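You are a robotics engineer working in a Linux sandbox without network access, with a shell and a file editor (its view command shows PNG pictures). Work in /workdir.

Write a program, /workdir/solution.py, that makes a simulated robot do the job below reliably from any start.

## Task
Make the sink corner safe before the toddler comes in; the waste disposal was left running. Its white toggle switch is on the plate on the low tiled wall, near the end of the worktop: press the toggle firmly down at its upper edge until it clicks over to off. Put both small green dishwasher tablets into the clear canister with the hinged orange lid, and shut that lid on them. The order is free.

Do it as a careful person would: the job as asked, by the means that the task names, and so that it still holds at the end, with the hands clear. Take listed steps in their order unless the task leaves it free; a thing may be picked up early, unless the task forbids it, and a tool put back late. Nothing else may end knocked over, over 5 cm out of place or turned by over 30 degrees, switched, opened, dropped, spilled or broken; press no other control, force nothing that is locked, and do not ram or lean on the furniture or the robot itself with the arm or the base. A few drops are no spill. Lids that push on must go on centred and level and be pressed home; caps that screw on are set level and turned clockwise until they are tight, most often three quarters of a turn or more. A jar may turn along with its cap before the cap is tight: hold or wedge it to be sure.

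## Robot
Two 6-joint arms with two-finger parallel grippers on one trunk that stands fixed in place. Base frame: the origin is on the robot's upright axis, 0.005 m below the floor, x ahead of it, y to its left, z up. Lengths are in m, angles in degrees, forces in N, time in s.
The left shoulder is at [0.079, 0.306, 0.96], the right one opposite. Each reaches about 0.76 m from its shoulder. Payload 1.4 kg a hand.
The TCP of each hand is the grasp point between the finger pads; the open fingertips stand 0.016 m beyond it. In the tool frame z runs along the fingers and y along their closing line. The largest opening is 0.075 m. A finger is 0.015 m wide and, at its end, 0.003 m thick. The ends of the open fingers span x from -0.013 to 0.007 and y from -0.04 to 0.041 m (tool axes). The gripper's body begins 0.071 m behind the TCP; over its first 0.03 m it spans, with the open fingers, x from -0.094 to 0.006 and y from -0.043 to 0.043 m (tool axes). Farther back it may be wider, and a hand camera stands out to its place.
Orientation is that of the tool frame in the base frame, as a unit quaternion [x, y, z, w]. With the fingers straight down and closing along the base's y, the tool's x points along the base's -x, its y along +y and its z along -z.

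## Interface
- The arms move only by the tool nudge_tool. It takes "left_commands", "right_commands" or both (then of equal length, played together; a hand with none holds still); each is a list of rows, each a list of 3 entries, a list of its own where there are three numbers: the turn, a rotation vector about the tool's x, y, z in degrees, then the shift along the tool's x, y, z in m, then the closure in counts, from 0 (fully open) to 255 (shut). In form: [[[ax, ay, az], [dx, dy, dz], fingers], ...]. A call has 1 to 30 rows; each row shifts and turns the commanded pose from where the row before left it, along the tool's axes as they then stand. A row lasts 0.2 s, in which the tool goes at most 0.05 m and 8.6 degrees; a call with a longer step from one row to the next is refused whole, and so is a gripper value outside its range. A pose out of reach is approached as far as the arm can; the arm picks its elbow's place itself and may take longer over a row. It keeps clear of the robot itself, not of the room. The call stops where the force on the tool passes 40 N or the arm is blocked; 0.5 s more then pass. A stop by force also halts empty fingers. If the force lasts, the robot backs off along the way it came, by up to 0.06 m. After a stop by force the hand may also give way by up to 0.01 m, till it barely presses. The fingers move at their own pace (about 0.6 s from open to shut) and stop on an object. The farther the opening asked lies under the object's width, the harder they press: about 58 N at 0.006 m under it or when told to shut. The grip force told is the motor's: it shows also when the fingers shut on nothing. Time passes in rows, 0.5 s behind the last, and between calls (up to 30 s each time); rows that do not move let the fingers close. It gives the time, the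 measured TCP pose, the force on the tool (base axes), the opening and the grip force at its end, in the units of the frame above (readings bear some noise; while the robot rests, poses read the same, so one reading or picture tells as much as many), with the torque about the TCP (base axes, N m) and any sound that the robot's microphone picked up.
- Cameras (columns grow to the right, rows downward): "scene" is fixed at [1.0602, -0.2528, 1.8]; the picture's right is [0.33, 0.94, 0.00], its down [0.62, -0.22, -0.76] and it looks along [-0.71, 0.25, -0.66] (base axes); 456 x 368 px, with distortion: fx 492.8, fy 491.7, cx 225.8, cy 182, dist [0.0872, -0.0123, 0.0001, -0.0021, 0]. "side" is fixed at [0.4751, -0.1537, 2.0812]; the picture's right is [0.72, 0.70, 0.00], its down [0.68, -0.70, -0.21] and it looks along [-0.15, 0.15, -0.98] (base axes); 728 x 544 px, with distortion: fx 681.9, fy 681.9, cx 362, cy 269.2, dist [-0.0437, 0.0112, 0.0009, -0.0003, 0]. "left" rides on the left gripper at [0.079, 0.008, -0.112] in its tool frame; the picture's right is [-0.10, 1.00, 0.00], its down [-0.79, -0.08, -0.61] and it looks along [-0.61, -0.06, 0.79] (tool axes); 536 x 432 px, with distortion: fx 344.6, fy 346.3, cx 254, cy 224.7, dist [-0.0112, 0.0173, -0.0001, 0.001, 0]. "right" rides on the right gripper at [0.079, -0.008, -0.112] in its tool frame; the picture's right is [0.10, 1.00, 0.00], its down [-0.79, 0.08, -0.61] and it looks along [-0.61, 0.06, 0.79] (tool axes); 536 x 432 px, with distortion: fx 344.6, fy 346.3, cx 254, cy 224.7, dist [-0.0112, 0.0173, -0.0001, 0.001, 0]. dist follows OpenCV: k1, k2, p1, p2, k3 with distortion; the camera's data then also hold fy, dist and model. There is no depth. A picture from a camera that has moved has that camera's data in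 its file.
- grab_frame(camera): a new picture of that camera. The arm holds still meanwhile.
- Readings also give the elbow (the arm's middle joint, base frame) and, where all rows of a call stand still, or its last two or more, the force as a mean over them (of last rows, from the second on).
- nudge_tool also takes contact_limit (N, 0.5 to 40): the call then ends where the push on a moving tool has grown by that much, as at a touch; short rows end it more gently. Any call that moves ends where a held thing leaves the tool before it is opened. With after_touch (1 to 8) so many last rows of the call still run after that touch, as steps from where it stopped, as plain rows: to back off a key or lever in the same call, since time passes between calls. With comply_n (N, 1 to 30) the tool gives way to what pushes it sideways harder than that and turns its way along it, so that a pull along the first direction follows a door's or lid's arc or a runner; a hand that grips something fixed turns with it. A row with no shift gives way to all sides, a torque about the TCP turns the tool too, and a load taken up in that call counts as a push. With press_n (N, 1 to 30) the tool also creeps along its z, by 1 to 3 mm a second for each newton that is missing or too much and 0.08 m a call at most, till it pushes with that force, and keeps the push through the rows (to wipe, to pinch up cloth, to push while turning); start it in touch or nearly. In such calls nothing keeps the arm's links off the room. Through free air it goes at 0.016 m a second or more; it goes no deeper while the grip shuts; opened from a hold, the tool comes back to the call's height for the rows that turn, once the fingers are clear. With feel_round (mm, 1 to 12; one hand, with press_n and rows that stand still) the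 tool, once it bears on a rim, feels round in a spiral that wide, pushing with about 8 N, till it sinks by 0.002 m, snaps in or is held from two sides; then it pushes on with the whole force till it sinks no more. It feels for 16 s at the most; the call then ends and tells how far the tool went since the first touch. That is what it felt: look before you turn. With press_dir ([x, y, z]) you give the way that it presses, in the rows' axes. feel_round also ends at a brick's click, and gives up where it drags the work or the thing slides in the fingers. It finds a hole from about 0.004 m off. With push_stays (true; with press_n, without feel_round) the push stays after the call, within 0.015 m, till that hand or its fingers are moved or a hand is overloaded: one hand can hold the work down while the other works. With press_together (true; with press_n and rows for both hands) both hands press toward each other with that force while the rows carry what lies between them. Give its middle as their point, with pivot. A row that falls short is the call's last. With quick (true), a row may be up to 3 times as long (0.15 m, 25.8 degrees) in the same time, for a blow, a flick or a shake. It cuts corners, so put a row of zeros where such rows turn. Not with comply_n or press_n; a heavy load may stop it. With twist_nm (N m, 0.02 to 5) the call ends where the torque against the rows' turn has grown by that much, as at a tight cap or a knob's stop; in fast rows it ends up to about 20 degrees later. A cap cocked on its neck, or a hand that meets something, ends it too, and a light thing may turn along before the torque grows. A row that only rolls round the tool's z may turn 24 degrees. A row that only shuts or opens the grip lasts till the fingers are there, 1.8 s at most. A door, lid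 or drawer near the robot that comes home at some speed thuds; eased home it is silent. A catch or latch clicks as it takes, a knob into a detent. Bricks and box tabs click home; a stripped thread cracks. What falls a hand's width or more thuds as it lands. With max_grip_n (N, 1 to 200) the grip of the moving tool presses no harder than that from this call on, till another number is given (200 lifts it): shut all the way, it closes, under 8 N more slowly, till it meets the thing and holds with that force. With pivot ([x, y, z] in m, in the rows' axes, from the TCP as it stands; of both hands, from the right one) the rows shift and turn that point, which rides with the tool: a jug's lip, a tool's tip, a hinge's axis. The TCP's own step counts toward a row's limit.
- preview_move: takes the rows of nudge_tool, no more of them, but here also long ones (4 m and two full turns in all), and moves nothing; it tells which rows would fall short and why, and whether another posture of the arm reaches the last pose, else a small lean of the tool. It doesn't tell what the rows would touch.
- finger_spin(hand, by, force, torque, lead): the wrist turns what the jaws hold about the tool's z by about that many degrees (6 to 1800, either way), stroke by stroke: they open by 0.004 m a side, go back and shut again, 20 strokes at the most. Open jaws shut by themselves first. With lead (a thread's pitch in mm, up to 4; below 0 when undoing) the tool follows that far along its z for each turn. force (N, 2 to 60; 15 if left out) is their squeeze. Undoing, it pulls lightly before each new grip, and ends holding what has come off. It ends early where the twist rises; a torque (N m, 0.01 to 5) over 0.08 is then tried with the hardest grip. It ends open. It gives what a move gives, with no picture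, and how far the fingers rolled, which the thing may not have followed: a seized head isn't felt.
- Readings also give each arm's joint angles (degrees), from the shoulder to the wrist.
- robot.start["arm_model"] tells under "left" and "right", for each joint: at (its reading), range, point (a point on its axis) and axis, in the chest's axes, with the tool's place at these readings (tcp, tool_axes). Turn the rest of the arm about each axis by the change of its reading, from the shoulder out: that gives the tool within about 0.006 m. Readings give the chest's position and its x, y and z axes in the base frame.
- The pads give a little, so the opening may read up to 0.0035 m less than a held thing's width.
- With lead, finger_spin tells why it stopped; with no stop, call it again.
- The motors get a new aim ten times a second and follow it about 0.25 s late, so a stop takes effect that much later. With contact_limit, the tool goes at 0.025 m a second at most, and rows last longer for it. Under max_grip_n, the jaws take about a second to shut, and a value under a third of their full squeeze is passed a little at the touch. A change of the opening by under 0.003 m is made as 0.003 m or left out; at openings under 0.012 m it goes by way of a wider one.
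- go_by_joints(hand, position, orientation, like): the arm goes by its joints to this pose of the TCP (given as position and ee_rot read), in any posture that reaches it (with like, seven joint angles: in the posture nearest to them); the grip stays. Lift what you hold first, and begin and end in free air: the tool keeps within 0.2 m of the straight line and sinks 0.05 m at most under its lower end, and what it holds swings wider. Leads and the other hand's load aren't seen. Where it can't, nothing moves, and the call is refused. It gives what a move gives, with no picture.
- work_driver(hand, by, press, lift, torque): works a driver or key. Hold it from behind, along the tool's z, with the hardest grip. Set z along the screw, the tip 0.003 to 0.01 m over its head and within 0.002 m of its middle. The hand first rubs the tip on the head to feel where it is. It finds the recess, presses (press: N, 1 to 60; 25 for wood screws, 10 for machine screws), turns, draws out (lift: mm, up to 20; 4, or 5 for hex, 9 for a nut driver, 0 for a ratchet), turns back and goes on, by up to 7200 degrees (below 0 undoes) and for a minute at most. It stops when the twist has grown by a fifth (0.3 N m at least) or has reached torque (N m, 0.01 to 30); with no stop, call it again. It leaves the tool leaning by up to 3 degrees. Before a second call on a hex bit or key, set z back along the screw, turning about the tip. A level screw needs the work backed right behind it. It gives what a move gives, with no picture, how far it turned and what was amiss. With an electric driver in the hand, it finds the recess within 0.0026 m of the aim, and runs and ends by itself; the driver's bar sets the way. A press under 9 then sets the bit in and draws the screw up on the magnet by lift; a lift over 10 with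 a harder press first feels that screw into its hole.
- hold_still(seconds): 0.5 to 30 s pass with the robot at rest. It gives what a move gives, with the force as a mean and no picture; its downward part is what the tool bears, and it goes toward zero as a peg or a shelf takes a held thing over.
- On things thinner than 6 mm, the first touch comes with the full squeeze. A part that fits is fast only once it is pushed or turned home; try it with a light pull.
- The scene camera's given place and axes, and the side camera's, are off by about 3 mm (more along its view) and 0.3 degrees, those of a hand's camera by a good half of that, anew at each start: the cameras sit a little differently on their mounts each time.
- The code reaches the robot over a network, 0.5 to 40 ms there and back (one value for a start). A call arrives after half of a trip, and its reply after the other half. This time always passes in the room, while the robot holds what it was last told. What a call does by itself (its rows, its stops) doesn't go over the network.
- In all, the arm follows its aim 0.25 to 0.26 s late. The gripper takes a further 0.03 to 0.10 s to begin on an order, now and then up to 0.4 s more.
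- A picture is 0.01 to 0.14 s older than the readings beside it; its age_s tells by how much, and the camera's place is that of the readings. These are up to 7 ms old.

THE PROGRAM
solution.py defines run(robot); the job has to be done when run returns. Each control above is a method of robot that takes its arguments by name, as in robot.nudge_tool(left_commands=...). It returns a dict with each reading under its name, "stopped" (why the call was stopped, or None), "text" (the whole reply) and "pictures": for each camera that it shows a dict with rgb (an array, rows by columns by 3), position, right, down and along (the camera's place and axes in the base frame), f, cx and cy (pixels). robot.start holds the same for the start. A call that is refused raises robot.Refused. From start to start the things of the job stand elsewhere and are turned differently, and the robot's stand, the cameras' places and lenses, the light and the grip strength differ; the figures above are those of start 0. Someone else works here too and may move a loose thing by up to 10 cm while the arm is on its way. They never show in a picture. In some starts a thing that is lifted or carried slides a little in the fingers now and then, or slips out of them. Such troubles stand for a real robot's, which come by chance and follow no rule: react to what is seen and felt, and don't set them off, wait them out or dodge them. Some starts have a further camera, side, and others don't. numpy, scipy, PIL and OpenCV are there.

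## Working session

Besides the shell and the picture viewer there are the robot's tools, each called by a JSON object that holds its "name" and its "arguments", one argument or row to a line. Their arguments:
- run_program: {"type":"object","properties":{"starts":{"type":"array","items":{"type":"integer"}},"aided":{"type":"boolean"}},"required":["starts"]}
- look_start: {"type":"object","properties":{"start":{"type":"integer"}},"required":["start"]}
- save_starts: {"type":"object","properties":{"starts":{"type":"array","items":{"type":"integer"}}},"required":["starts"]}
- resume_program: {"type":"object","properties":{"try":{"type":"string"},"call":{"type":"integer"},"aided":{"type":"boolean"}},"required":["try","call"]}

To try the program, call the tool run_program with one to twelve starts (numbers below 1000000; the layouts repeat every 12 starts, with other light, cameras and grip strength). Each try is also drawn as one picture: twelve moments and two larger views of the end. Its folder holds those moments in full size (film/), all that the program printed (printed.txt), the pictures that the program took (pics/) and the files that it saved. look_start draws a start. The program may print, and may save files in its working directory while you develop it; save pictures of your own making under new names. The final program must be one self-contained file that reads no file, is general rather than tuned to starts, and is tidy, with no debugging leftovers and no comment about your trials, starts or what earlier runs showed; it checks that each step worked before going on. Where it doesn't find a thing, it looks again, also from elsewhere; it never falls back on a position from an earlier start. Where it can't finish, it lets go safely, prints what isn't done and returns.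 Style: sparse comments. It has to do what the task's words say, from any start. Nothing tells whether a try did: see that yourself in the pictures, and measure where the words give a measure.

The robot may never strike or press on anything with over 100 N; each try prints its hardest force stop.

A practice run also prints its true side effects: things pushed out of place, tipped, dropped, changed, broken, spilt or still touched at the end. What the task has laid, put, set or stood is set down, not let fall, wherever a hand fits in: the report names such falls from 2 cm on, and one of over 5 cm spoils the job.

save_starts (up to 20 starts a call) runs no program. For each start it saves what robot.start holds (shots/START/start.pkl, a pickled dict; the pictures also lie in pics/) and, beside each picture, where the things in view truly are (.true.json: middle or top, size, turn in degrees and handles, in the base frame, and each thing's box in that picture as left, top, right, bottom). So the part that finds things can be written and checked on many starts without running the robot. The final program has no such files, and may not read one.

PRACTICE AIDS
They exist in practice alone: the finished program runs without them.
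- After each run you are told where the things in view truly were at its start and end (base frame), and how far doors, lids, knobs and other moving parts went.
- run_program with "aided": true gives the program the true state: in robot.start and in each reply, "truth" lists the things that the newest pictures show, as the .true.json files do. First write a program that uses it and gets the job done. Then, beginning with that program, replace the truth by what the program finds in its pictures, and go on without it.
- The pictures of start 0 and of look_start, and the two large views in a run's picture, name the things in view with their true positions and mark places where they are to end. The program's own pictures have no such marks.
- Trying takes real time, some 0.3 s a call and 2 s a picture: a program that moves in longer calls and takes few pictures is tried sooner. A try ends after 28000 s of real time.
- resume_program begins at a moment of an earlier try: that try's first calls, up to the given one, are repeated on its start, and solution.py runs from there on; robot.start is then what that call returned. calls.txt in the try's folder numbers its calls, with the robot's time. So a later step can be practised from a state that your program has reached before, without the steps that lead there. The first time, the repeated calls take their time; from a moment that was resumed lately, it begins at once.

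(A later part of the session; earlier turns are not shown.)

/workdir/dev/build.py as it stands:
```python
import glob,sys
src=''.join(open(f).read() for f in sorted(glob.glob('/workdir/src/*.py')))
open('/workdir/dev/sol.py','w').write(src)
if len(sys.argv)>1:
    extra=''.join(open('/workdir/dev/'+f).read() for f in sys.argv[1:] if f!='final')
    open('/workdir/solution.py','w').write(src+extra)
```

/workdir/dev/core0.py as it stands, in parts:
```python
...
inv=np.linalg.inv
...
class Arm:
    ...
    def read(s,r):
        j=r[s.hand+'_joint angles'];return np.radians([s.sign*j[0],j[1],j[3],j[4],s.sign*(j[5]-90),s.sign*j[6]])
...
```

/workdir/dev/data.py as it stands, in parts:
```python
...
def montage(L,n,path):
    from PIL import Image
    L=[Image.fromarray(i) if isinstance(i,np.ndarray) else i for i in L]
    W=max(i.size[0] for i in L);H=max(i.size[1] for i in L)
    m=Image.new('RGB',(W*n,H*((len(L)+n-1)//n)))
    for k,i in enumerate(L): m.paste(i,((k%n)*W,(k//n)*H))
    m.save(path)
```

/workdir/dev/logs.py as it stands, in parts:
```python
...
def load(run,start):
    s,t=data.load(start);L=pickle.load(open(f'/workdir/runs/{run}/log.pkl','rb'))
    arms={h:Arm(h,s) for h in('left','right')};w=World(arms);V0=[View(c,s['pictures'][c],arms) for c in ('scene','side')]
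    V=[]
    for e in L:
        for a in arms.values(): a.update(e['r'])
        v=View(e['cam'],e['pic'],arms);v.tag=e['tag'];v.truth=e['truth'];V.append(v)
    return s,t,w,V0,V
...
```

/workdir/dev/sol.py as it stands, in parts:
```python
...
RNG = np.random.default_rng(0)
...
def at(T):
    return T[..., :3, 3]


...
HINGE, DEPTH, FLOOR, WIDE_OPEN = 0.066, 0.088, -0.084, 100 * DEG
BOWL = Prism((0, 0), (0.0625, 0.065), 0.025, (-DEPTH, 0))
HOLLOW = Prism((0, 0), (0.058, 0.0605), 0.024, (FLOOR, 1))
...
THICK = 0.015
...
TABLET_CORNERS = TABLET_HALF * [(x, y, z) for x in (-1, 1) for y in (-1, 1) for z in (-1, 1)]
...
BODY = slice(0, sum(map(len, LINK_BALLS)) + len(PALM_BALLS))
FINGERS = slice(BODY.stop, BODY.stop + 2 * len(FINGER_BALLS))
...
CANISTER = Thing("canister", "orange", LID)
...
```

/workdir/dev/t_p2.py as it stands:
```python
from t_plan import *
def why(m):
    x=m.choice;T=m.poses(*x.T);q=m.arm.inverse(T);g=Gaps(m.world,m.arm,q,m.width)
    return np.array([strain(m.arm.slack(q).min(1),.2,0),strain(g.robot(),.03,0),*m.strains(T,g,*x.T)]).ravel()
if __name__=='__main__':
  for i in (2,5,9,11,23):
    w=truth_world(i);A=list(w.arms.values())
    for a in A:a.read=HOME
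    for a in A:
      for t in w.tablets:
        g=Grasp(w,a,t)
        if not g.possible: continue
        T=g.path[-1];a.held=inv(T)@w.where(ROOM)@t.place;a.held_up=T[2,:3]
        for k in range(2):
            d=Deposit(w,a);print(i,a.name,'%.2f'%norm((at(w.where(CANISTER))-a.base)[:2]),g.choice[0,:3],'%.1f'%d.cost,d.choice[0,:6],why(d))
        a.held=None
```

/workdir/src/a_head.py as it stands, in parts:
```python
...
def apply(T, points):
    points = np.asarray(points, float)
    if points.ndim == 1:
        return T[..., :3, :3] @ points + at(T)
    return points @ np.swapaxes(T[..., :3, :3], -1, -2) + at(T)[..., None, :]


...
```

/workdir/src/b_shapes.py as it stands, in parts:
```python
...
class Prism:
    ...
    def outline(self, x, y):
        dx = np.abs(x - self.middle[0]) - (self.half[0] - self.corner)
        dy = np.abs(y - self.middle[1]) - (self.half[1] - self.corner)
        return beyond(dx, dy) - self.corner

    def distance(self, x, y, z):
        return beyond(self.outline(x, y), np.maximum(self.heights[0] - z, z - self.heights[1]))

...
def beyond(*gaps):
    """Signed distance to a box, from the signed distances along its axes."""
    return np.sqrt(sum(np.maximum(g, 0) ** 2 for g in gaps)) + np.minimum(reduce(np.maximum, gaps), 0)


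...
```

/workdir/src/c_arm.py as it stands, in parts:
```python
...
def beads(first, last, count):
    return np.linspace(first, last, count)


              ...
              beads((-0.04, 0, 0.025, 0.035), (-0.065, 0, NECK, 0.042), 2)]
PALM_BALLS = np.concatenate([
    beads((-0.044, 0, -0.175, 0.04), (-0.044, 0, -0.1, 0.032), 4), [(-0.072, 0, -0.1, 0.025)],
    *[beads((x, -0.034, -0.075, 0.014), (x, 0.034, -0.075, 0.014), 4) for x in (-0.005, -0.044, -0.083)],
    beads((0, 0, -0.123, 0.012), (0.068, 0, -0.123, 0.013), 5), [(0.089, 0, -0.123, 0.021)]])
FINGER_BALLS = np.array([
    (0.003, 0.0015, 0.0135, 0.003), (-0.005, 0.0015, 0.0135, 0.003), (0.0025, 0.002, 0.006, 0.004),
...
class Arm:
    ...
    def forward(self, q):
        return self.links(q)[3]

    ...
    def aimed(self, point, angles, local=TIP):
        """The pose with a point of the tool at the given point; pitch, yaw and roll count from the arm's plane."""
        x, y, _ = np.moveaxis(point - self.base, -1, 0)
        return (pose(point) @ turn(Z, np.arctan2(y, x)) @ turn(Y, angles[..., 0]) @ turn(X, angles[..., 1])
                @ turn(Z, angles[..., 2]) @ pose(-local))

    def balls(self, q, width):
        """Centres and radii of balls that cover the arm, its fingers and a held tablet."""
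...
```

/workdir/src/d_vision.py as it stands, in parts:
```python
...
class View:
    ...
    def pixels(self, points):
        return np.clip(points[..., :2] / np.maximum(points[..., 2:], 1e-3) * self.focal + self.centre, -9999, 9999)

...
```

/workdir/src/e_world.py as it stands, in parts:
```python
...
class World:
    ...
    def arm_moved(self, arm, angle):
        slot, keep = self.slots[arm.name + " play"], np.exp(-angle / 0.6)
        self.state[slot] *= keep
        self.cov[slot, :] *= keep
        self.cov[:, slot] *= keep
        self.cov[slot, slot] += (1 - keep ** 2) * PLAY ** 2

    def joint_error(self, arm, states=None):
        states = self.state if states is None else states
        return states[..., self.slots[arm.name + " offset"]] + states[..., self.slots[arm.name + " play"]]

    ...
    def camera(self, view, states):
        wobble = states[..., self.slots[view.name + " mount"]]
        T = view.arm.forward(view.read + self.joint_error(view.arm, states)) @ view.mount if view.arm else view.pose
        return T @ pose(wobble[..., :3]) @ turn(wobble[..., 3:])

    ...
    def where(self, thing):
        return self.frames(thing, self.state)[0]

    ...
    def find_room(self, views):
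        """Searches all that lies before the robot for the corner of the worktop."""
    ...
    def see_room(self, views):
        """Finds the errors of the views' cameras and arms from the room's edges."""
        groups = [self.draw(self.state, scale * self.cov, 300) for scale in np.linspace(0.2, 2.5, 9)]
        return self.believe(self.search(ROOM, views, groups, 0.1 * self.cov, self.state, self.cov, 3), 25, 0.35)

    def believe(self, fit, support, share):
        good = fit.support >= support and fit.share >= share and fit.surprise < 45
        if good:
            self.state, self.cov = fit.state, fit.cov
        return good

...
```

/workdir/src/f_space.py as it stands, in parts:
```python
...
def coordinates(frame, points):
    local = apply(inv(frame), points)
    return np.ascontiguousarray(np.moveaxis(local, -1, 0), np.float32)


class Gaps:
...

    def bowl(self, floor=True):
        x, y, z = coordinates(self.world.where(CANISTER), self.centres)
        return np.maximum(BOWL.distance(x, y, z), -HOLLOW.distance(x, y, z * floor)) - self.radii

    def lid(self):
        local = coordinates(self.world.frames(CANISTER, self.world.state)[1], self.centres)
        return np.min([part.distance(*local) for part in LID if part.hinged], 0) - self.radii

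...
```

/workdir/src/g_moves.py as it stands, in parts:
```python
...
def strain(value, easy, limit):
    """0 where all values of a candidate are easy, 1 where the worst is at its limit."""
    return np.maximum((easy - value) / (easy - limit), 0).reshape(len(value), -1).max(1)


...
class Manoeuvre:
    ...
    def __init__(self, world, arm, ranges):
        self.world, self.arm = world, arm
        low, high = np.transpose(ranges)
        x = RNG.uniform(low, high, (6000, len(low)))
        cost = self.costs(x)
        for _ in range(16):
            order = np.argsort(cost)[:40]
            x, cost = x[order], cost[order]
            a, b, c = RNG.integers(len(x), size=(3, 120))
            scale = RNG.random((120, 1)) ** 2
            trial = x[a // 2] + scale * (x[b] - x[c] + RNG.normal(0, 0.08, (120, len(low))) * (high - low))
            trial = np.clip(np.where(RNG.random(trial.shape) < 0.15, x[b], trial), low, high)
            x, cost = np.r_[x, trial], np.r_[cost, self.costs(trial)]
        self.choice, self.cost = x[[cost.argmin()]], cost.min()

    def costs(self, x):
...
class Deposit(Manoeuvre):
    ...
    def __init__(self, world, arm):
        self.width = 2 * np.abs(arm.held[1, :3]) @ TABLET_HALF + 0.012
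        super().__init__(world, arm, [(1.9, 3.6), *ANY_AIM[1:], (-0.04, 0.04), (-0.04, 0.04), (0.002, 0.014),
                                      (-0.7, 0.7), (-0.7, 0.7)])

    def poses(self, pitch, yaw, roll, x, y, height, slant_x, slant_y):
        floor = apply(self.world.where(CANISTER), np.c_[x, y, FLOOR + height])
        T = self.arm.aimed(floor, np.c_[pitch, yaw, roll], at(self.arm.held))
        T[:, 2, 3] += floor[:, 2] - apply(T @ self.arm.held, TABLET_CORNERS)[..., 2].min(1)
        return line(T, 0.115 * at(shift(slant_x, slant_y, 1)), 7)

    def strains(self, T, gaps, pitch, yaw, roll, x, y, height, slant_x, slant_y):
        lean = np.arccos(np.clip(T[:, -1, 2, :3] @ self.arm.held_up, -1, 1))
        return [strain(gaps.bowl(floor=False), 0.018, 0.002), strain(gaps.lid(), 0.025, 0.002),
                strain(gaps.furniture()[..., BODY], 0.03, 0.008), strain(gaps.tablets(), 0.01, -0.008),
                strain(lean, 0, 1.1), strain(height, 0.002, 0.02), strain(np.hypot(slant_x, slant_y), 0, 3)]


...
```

```bash
cd /workdir && python3 - <<'E'
p='/workdir/src/f_space.py';s=open(p).read()
s=s.replace("def bowl(self, floor=True):","def bowl(self):").replace("HOLLOW.distance(x, y, z * floor)","HOLLOW.distance(x, y, z)")
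open(p,'w').write(s)
p='/workdir/src/g_moves.py';s=open(p).read()
s=s.replace('''        return [strain(gaps.bowl(floor=False), 0.018, 0.002), strain(gaps.lid(), 0.025, 0.002),
''','''        across, along, up = coordinates(self.world.where(CANISTER), gaps.centres)
        within = (beyond(-HOLLOW.outline(across, along), up) - gaps.radii)[..., FINGERS.start:]
        above = (BOWL.distance(across, along, up) - gaps.radii)[..., BODY]
        return [strain(within, 0.018, 0.002), strain(above, 0.018, 0.002), strain(gaps.lid(), 0.025, 0.002),
''').replace("(-0.7, 0.7), (-0.7, 0.7)])","(-1, 1), (-1, 1)])")
open(p,'w').write(s)
E
python3 dev/build.py
export OMP_NUM_THREADS=1 OPENBLAS_NUM_THREADS=1; cd dev && time python3 t_p2.py | awk 'NR%2==1'
```

```text
2 left 0.57 [-0.    0.53 -0.  ] 16.5 [ 2.54 -0.23 -0.35  0.01 -0.02  0.01] [0.33 0.   0.93 1.25 0.94 0.   0.   0.1  0.66 0.25]
2 left 0.57 [ 3.27  1.38 -0.01] 2.4 [ 2.5  -0.15 -0.29  0.01 -0.02  0.01] [0.28 0.   0.68 0.83 0.43 0.   0.   0.66 0.66 0.3 ]
5 left 0.63 [-0.03  0.77 -0.02] 76.4 [ 2.31  0.54  0.76  0.02 -0.01  0.01] [0.   0.   2.35 0.96 1.01 0.4  0.   0.29 0.62 0.24]
5 left 0.63 [ 0.    0.47 -0.  ] 74.4 [ 2.34  0.58  0.7   0.02 -0.02  0.01] [0.   0.   2.34 1.   0.61 0.29 0.   0.45 0.67 0.35]
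5 right 0.53 [0.13 0.89 0.2 ] 2.2 [ 2.49 -0.2  -0.31  0.01 -0.02  0.01] [0.   0.   0.71 0.81 0.69 0.   0.   0.29 0.65 0.17]
9 left 0.61 [-1.57  0.44 -0.  ] 31.6 [ 2.42 -0.1  -0.17  0.01 -0.01  0.01] [0.52 0.   0.99 1.53 0.95 0.   0.   0.27 0.63 0.23]
9 left 0.61 [1.57 0.46 0.  ] 32.0 [ 2.41 -0.05 -0.14  0.01 -0.02  0.01] [0.55 0.   1.   1.55 0.55 0.   0.   0.26 0.66 0.24]
9 right 0.57 [-3.14  0.64  0.  ] 16.3 [ 2.58  0.08  0.38 -0.    0.02  0.01] [0.92 0.   0.95 1.24 0.54 0.   0.   0.15 0.67 0.31]
11 left 0.55 [ 3.14  0.46 -0.  ] 1.9 [ 2.65  0.04  0.08 -0.01 -0.01  0.01] [0.14 0.   0.71 0.94 0.07 0.   0.   0.03 0.67 0.25]
11 left 0.55 [-3.14  0.61 -0.  ] 1.8 [ 2.63  0.04  0.12 -0.01 -0.01  0.01] [0.32 0.   0.49 0.98 0.2  0.   0.   0.1  0.61 0.22]
11 right 0.58 [3.45 0.76 0.09] 49.7 [ 2.54  0.12  0.07 -0.01 -0.    0.01] [0.46 0.   0.81 0.98 1.88 0.   0.   0.2  0.65 0.22]
23 left 0.58 [3.28 1.45 0.1 ] 6.2 [ 2.4   0.23  0.28 -0.02 -0.03  0.01] [0.   0.   0.95 0.96 1.05 0.   0.   0.62 0.67 0.31]
23 left 0.58 [-3.15  0.62 -0.01] 44.4 [ 2.44  0.28  0.33 -0.01 -0.03  0.01] [0.69 0.   1.22 1.56 0.94 0.   0.   0.11 0.67 0.29]
real	0m14.926s
user	0m14.273s
sys	0m0.619s
```

```bash
cd /workdir && cat > dev/t_hand.py <<'E'
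from logs import *
s,t,w,V0,V=load('006_start4',4)
w.believe(w.find_room(V0),0,0)
ims=[]
for v in V:
    if v.tag=='switch': w.arm_moved(v.arm,1);w.see_room([v])
for v in V:
    if v.tag=='hand' and not v.arm:
        C=inv(w.camera(v,w.state))
        arm,read,width=min(v.postures,key=lambda p:norm(at(C@p[0].forward(p[1]))))
        P,r=arm.balls(read+w.joint_error(arm),width);P=apply(C,P);px=v.pixels(P);k=P[12:,2].mean()/v.focal[0]*1800
        c=px[14]*.5+px[-1]*.5;M=np.array([[k,0,300-k*c[0]],[0,k,300-k*c[1]]]);im=cv2.warpAffine((255*(v.rgb/255)**.6).astype(np.uint8),M,(600,600),flags=cv2.INTER_CUBIC)
        for a,z,rr in zip(px,P[:,2],r): cv2.circle(im,tuple((k*(a-c)+300).astype(int)),int(k*rr/z*v.focal[0]),(255,255,0),1)
        ims.append(im);print(v.name,arm.name,width,k)
data.montage(ims[:6],3,'/workdir/pics/a.png')
E
export OMP_NUM_THREADS=1 OPENBLAS_NUM_THREADS=1; cd dev && time python3 t_hand.py
```

```text
Traceback (most recent call last):
  File "/workdir/dev/t_hand.py", line 15, in <module>
    data.montage(ims[:6],3,'/workdir/pics/a.png')
    ~~~~~~~~~~~~^^^^^^^^^^^^^^^^^^^^^^^^^^^^^^^^^
  File "/workdir/dev/data.py", line 24, in montage
    W=max(i.size[0] for i in L);H=max(i.size[1] for i in L)
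ValueError: max() iterable argument is empty

real	0m12.287s
user	0m12.765s
sys	0m0.368s
```

View /workdir/pics/a.png

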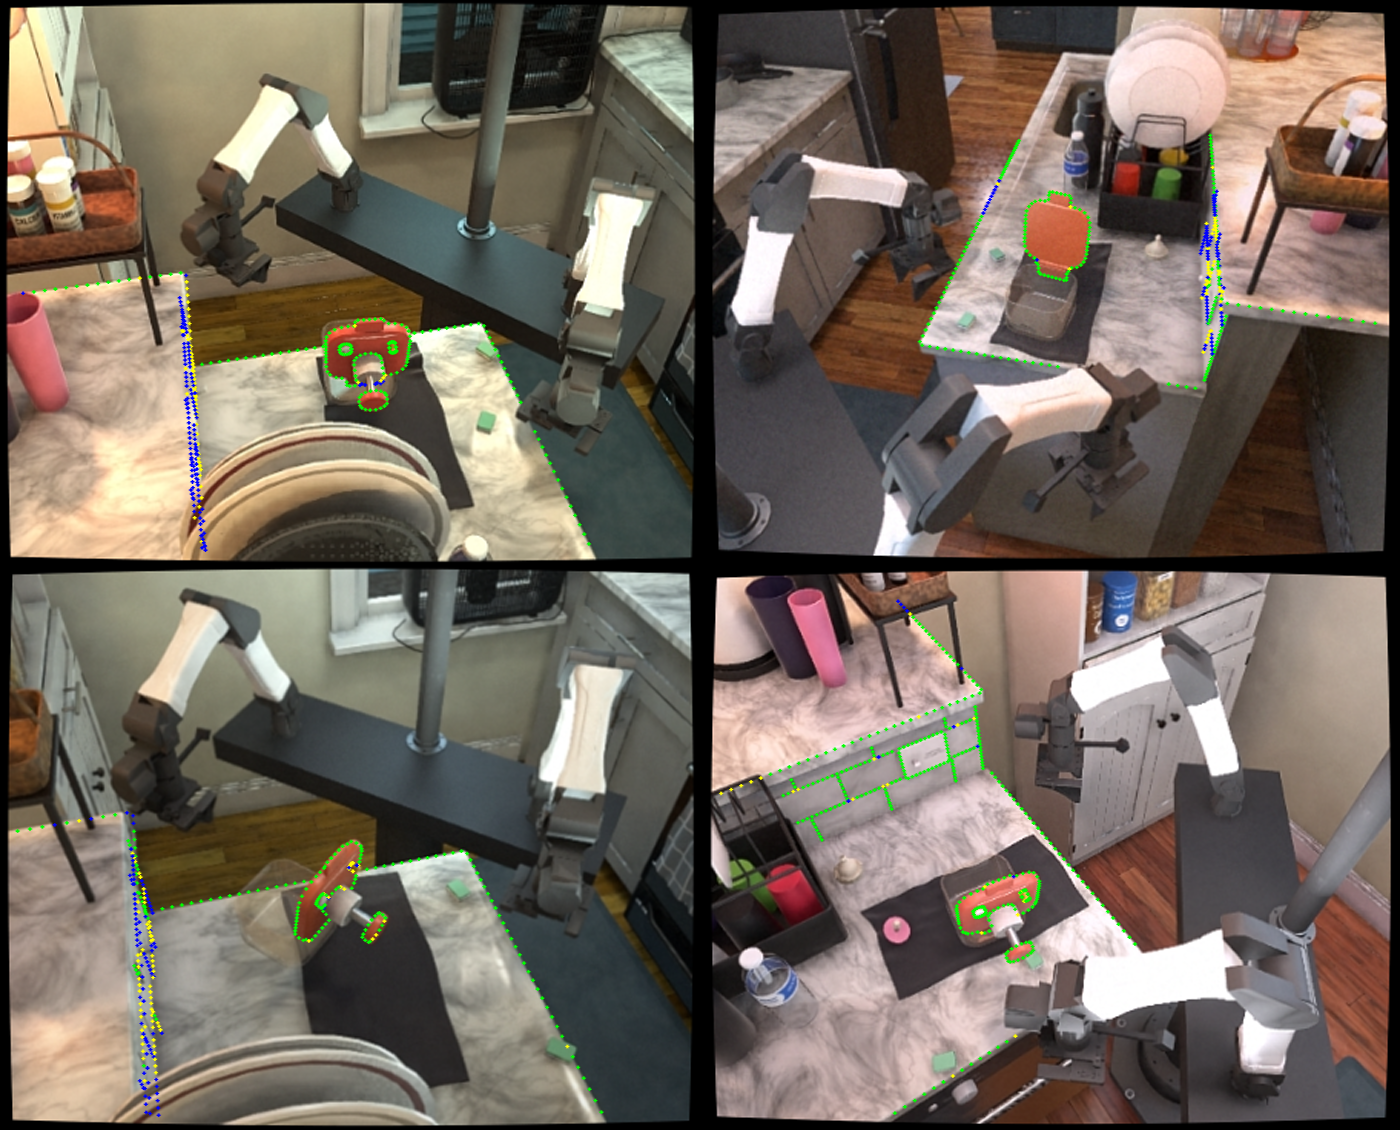

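```bash
cd /workdir && cat > dev/t_hand.py <<'E'
from logs import *
s,t,w,V0,V=load('007_start4',4)
w.believe(w.find_room(V0),0,0)
ims=[]
for v in V:
    if v.tag=='cal': w.arm_moved(v.arm,1);w.see_room([v])
_,_,_,_,V=load('006_start4',4)
for v in V:
    if v.tag=='hand':
        C=inv(w.camera(v,w.state))
        arm,read,width=[p for p in v.postures if p[0].name!=v.name][0]
        P,r=arm.balls(read+w.joint_error(arm),width);P=apply(C,P);px=v.pixels(P);k=P[12:,2].mean()/v.focal[0]*2200
        c=px[14]*.5+px[-1]*.5;M=np.array([[k,0,300-k*c[0]],[0,k,300-k*c[1]]]);im=cv2.warpAffine((255*(v.rgb/255)**.6).astype(np.uint8),M,(600,600),flags=cv2.INTER_CUBIC)
        for a,z,rr in list(zip(px,P[:,2],r))[BODY]: cv2.circle(im,tuple((k*(a-c)+300).astype(int)),int(abs(k*rr/z*v.focal[0])),(255,255,0),1)
        ims.append(im);print(v.name,arm.name,width,k)
data.montage(ims[:6],3,'/workdir/pics/a.png')
E
export OMP_NUM_THREADS=1 OPENBLAS_NUM_THREADS=1; cd dev && time python3 t_hand.py
```

```text
left right 0.0749 2.4556299130926886
left right 0.0749 2.354420064239109
left right 0.0 2.351025192963533
left right 0.0 2.6377497214898074
right left 0.0749 1.9064086393806272
left right 0.0749 2.637908956803086
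real	0m21.434s
user	0m21.377s
sys	0m0.771s
```

View /workdir/pics/a.png

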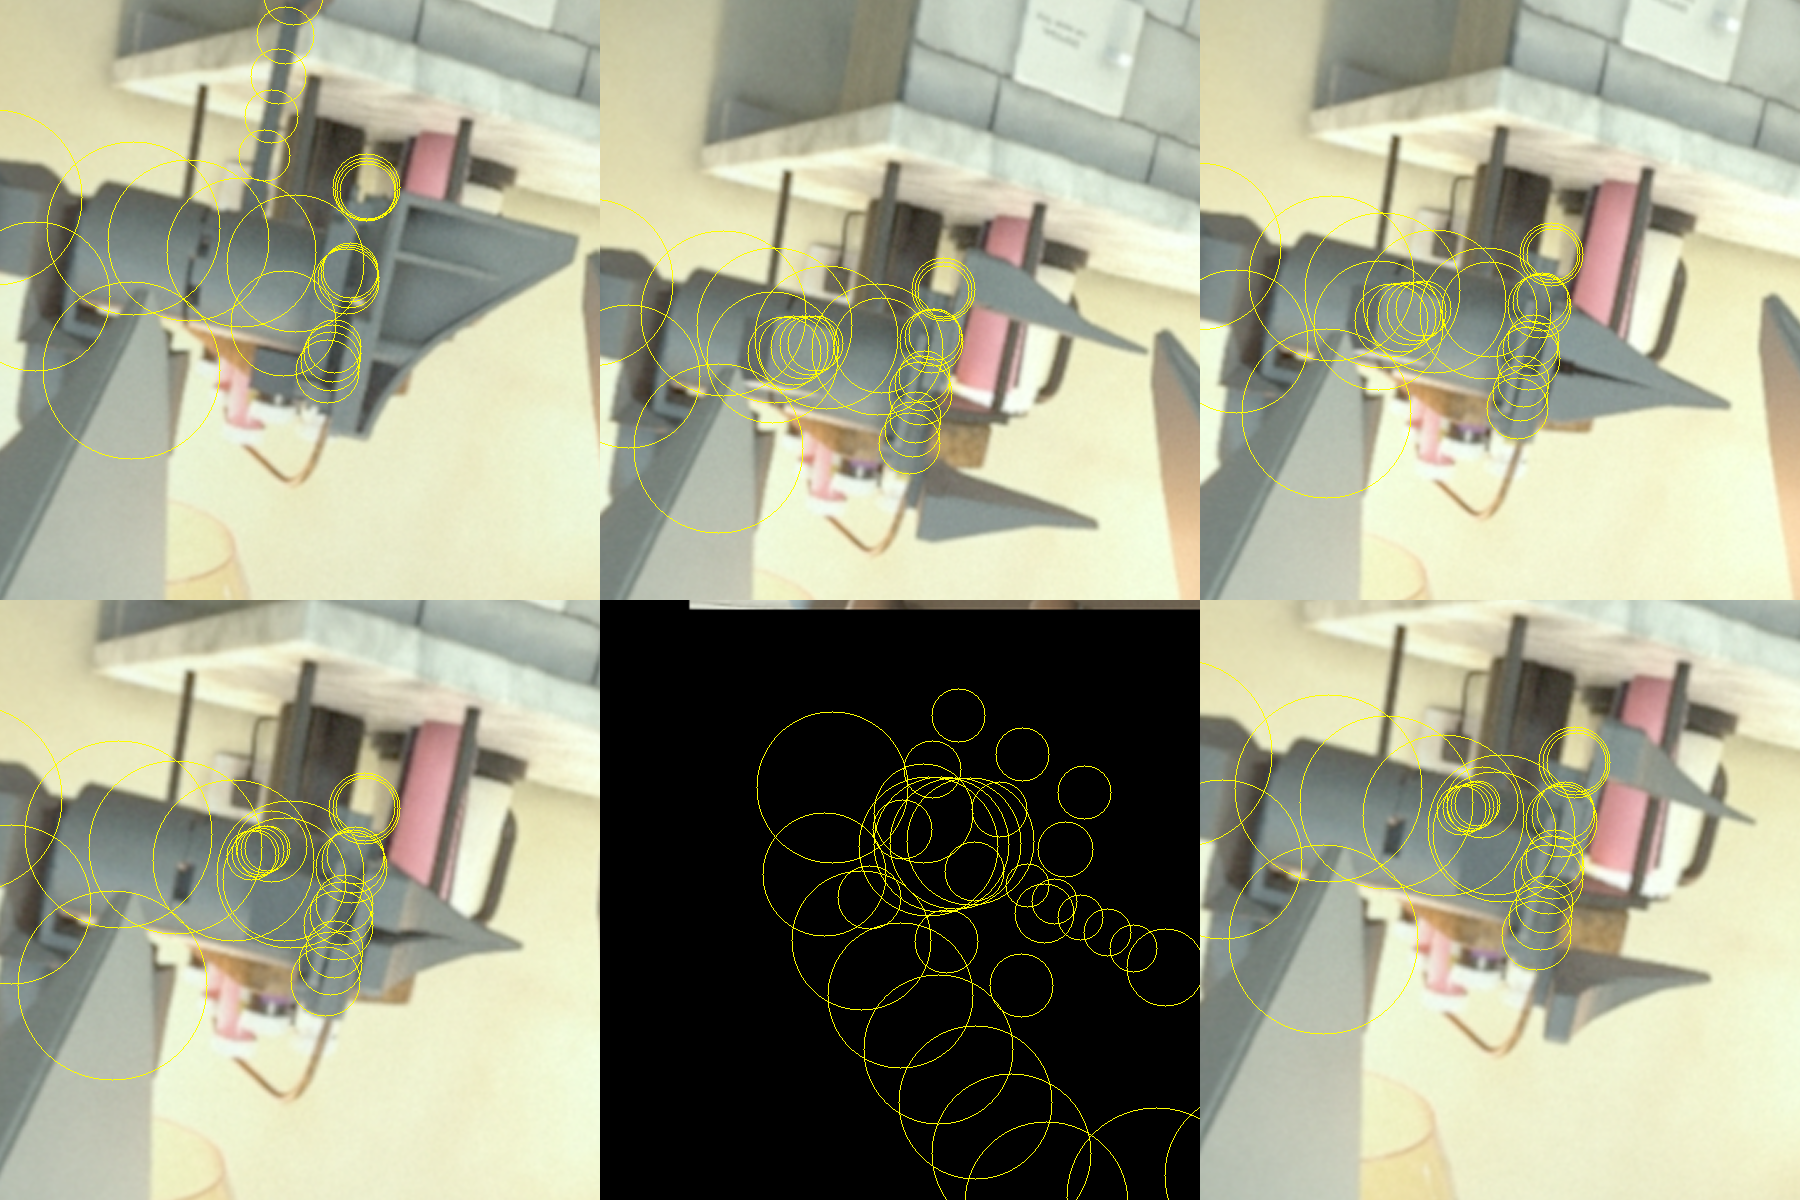

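```bash
cd /workdir && python3 - <<'E'
p='/workdir/src/c_arm.py';s=open(p).read()
a=s.index('PALM_BALLS =');b=s.index('FINGER_BALLS =')
s=s[:a]+'''PALM_BALLS = np.concatenate([
    beads((-0.044, 0, -0.178, 0.04), (-0.044, 0, -0.103, 0.032), 4), [(-0.072, 0, -0.1, 0.025)],
    *[beads((-0.003, y, -0.078, 0.009), (-0.085, y, -0.078, 0.009), 4) for y in (-0.036, 0.036)],
    beads((-0.003, 0, -0.123, 0.0075), (0.066, 0, -0.123, 0.0075), 7), [(0.089, 0, -0.123, 0.021)]])
'''+s[b:]
open(p,'w').write(s)
p='/workdir/src/g_moves.py';s=open(p).read()
a=s.index('        within = ');b=s.index(' strain(gaps.lid(), 0.025, 0.002),')
s=s[:a]+'''        outward = HOLLOW.outline(across, along)
        within = beyond(np.maximum(-outward, outward - 0.045), up) - gaps.radii
        return [strain(within, 0.015, 0.002),'''+s[b:]
s=s.replace("(0.002, 0.014),","(0.002, 0.036),").replace("strain(height, 0.002, 0.02)","strain(height, 0.002, 0.04), strain(height, 0.009, 0.036)")
open(p,'w').write(s)
E
python3 dev/build.py; sed -i 's/d.choice\[0,:6\]/d.choice[0,:3],(d.choice[0,3:6]*1e3).round()/' dev/t_p2.py
export OMP_NUM_THREADS=1 OPENBLAS_NUM_THREADS=1; cd dev && time python3 t_p2.py
```

```text
2 left 0.57 [-0.    0.53 -0.  ] 0.6 [ 2.46 -0.3  -0.67] [  9. -24.  13.] [0.   0.   0.54 0.26 0.   0.   0.25 0.29 0.15 0.18]
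2 left 0.57 [-0.    0.53 -0.  ] 1.1 [ 2.47 -0.44 -0.7 ] [ 15. -16.  25.] [0.24 0.   0.35 0.14 0.   0.   0.26 0.61 0.6  0.26]
2 left 0.57 [-3.03  1.41 -0.01] 0.9 [ 2.44 -0.32 -0.69] [ 11. -23.  14.] [0.   0.   0.46 0.3  0.   0.   0.64 0.32 0.19 0.24]
2 left 0.57 [-3.03  1.41 -0.01] 1.0 [ 2.4  -0.35 -0.69] [ 13. -21.  20.] [0.04 0.   0.35 0.25 0.   0.   0.6  0.47 0.4  0.17]
5 left 0.63 [-0.01  0.78 -0.01] 3.9 [2.18 0.51 0.74] [-19. -21.  35.] [0.1  0.   0.99 1.   0.   0.   0.39 0.87 0.97 0.21]
5 left 0.63 [-0.01  0.78 -0.01] 2.8 [2.22 0.52 0.66] [-15. -27.  34.] [0.03 0.   0.86 0.52 0.   0.   0.31 0.85 0.94 0.29]
5 left 0.63 [ 0.    0.47 -0.  ] 2.9 [2.19 0.47 0.65] [-10. -31.  36.] [0.09 0.   0.66 0.57 0.   0.   0.54 0.89 0.99 0.24]
5 left 0.63 [ 0.    0.47 -0.  ] 3.1 [2.2  0.51 0.73] [-16. -34.  36.] [0.   0.   0.87 0.48 0.   0.   0.56 0.89 0.99 0.29]
5 right 0.53 [0.13 0.89 0.19] 0.7 [ 2.48 -0.41 -0.8 ] [ 12. -24.  13.] [0.   0.   0.47 0.48 0.   0.   0.4  0.3  0.17 0.07]
5 right 0.53 [0.13 0.89 0.19] 1.1 [ 2.44 -0.42 -0.7 ] [ 16. -26.  25.] [0.   0.   0.37 0.36 0.   0.   0.36 0.6  0.58 0.1 ]
9 left 0.61 [-1.57  0.44 -0.  ] 1.2 [ 2.35 -0.11 -0.43] [ 17. -19.  24.] [0.   0.   0.47 0.42 0.   0.   0.37 0.58 0.55 0.24]
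9 left 0.61 [-1.57  0.44 -0.  ] 1.1 [ 2.39 -0.14 -0.46] [ 15. -17.  22.] [0.12 0.   0.44 0.43 0.   0.   0.34 0.52 0.48 0.24]
9 left 0.61 [1.57 0.46 0.  ] 1.2 [ 2.32 -0.09 -0.41] [ 13. -21.  24.] [0.   0.   0.45 0.42 0.   0.   0.38 0.58 0.56 0.19]
9 left 0.61 [1.57 0.46 0.  ] 1.4 [ 2.33 -0.1  -0.41] [ 14. -18.  26.] [0.   0.   0.29 0.53 0.   0.   0.37 0.64 0.64 0.23]
9 right 0.57 [-3.13  0.61  0.01] 0.6 [ 2.5  -0.35 -0.97] [22. 13. 20.] [0.   0.   0.3  0.06 0.   0.   0.32 0.46 0.39 0.21]
9 right 0.57 [-3.13  0.61  0.01] 0.7 [ 2.48 -0.34 -0.72] [23.  7. 20.] [0.   0.   0.45 0.   0.   0.   0.21 0.47 0.4  0.21]
11 left 0.55 [ 3.14  0.46 -0.  ] 0.2 [2.58 0.05 0.27] [-9. -9.  9.] [0.   0.   0.17 0.31 0.   0.   0.13 0.19 0.   0.14]
11 left 0.55 [ 3.14  0.46 -0.  ] 0.2 [2.59 0.   0.23] [ -6. -13.   7.] [0.07 0.   0.23 0.33 0.   0.   0.13 0.12 0.   0.13]
11 left 0.55 [-3.14  0.61 -0.  ] 0.5 [2.5  0.11 0.31] [-15.  -6.  18.] [0.   0.   0.21 0.31 0.   0.   0.09 0.42 0.33 0.13]
11 left 0.55 [-3.14  0.61 -0.  ] 0.6 [2.51 0.07 0.36] [ -9. -12.  20.] [0.   0.   0.34 0.19 0.   0.   0.14 0.47 0.4  0.13]
11 right 0.58 [3.39 0.78 0.1 ] 26.4 [2.34 0.64 0.89] [  2. -34.  32.] [0.32 0.   1.16 1.28 0.   0.   0.24 0.78 0.84 0.18]
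11 right 0.58 [3.39 0.78 0.1 ] 30.3 [ 2.45 -0.03 -0.8 ] [ -7. -35.  36.] [0.43 0.   0.79 1.5  0.   0.   0.55 0.89 1.   0.25]
23 left 0.58 [3.26 1.45 0.12] 1.9 [2.42 0.44 0.81] [ -5. -25.  25.] [0.09 0.   0.53 0.64 0.   0.   0.6  0.61 0.6  0.33]
23 left 0.58 [3.26 1.45 0.12] 2.0 [2.39 0.55 0.7 ] [-16. -23.  24.] [0.18 0.   0.73 0.64 0.   0.   0.5  0.58 0.56 0.36]
23 left 0.58 [-3.14  0.63 -0.  ] 11.2 [ 2.36  0.35 -0.06] [-22.  -3.  33.] [0.29 0.   0.99 1.15 0.   0.   0.3  0.81 0.88 0.28]
23 left 0.58 [-3.14  0.63 -0.  ] 2.1 [2.34 0.51 0.82] [-13. -31.  31.] [0.   0.   0.63 0.44 0.   0.   0.36 0.77 0.82 0.27]
real	0m14.623s
user	0m13.946s
sys	0m0.668s
```

```bash
cd /workdir && python3 - <<'E'
p='/workdir/src/g_moves.py';s=open(p).read()
a=s.index('        for _ in range(16):');b=s.index('        self.choice, self.cost')
s=s[:a]+'''        order = np.argsort(cost)[:70]
        x, cost = x[order], cost[order]
        for _ in range(70):
            good = RNG.choice(np.argsort(cost)[:12], len(x))
            step = RNG.uniform(0.3, 0.9, (len(x), 1)) * (x[good] - x + RNG.permutation(x) - RNG.permutation(x))
            trial = np.clip(x + step * (RNG.random(x.shape) < 0.9), (low + x) / 2, (high + x) / 2)
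            trial_cost = self.costs(trial)
            x, cost = np.where((trial_cost < cost)[:, None], trial, x), np.minimum(trial_cost, cost)
'''+s[b:]
s=s.replace('''        floor = apply(self.world.where(CANISTER), np.c_[x, y, FLOOR + height])
        T = self.arm.aimed(floor, np.c_[pitch, yaw, roll], at(self.arm.held))
        T[:, 2, 3] += floor[:, 2] - apply(T @ self.arm.held, TABLET_CORNERS)[..., 2].min(1)
''','''        middle = apply(self.world.where(CANISTER), np.c_[x, y, FLOOR + THICK / 2 + height])
        T = self.arm.aimed(middle, np.c_[pitch, yaw, roll], at(self.arm.held))
''').replace("strain(height, 0.009, 0.036)","strain(height, 0.01, 0.036),\n                strain(up - gaps.radii - FLOOR, 0.002, -0.002)").replace("strain(height, 0.002, 0.04)","strain(height, 0.002, 0.036)")
open(p,'w').write(s)
E
python3 dev/build.py; 
export OMP_NUM_THREADS=1 OPENBLAS_NUM_THREADS=1; cd dev && time python3 t_p2.py | cut -c1-90
```

```text
2 left 0.57 [-0.    0.53 -0.  ] 0.6 [ 2.5  -0.28 -0.72] [  6. -24.  13.] [0.05 0.   0.49 0
2 left 0.57 [-0.    0.53 -0.  ] 0.6 [ 2.51 -0.28 -0.72] [  6. -24.  13.] [0.07 0.   0.49 0
2 left 0.57 [ 3.25  1.41 -0.01] 1.1 [ 2.5  -0.29 -0.71] [  7. -22.  15.] [0.   0.   0.53 0
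2 left 0.57 [ 3.25  1.41 -0.01] 1.1 [ 2.49 -0.29 -0.72] [  7. -22.  15.] [0.01 0.   0.51 0
5 left 0.63 [-0.01  0.78 -0.01] 2.8 [2.29 0.42 0.82] [ -7. -34.  26.] [0.17 0.   0.98 0.85
5 left 0.63 [-0.01  0.78 -0.01] 2.8 [2.29 0.42 0.82] [ -7. -34.  26.] [0.19 0.   0.98 0.83
5 left 0.63 [-0.    0.45 -0.  ] 2.9 [2.29 0.42 0.82] [ -8. -34.  26.] [0.15 0.   0.98 0.85
5 left 0.63 [-0.    0.45 -0.  ] 2.9 [2.29 0.42 0.82] [ -8. -35.  26.] [0.19 0.   1.   0.82
5 right 0.53 [0.13 0.89 0.19] 0.7 [ 2.56 -0.31 -0.79] [  8. -25.  13.] [0.09 0.   0.32 0.5
5 right 0.53 [0.13 0.89 0.19] 0.7 [ 2.56 -0.31 -0.79] [  8. -25.  12.] [0.08 0.   0.32 0.5
9 left 0.61 [-1.57  0.45 -0.  ] 1.0 [ 2.42 -0.07 -0.45] [  9. -21.  16.] [0.07 0.   0.65 0
9 left 0.61 [-1.57  0.45 -0.  ] 1.0 [ 2.42 -0.07 -0.44] [  9. -21.  16.] [0.06 0.   0.65 0
9 left 0.61 [ 1.57  0.45 -0.  ] 1.0 [ 2.42 -0.07 -0.44] [  9. -21.  16.] [0.07 0.   0.64 0
9 left 0.61 [ 1.57  0.45 -0.  ] 1.0 [ 2.42 -0.07 -0.44] [  8. -22.  15.] [0.06 0.   0.66 0
9 right 0.57 [-3.14  0.61  0.  ] 0.4 [2.53 0.06 0.64] [ 8. 19. 11.] [0.01 0.   0.32 0.35 0
9 right 0.57 [-3.14  0.61  0.  ] 0.4 [2.52 0.07 0.5 ] [ 2. 19. 11.] [0.04 0.   0.38 0.36 0
11 left 0.55 [3.14 0.45 0.  ] 0.2 [2.61 0.09 0.25] [-6. -6.  7.] [0.02 0.   0.24 0.25 0.  
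11 left 0.55 [3.14 0.45 0.  ] 0.2 [2.6  0.09 0.25] [-6. -6.  7.] [0.01 0.   0.23 0.25 0.  
11 left 0.55 [ 3.14  0.61 -0.  ] 0.2 [2.6  0.09 0.25] [-6. -6.  8.] [0.02 0.   0.22 0.26 0
11 left 0.55 [ 3.14  0.61 -0.  ] 0.2 [2.6  0.09 0.25] [-6. -6.  8.] [0.03 0.   0.22 0.26 0
11 right 0.58 [-2.88  0.78  0.08] 34.1 [ 2.4   0.35 -0.34] [-29. -14.  30.] [0.24 0.   0.9
11 right 0.58 [-2.88  0.78  0.08] 32.0 [ 2.48  0.16 -0.24] [-14. -14.  31.] [0.23 0.   0.9
23 left 0.58 [-3.02  1.44  0.12] 1.9 [2.45 0.42 0.83] [-10. -29.  19.] [0.12 0.   0.7  0.7
23 left 0.58 [-3.02  1.44  0.12] 1.9 [2.4  0.5  0.85] [-11. -26.  18.] [0.08 0.   0.88 0.6
23 left 0.58 [ 3.14  0.62 -0.01] 1.6 [2.45 0.47 0.86] [ -7. -28.  17.] [0.04 0.   0.9  0.6
23 left 0.58 [ 3.14  0.62 -0.01] 1.6 [2.46 0.44 0.87] [ -6. -29.  18.] [0.09 0.   0.83 0.6
real	0m34.205s
user	0m33.356s
sys	0m0.763s
```

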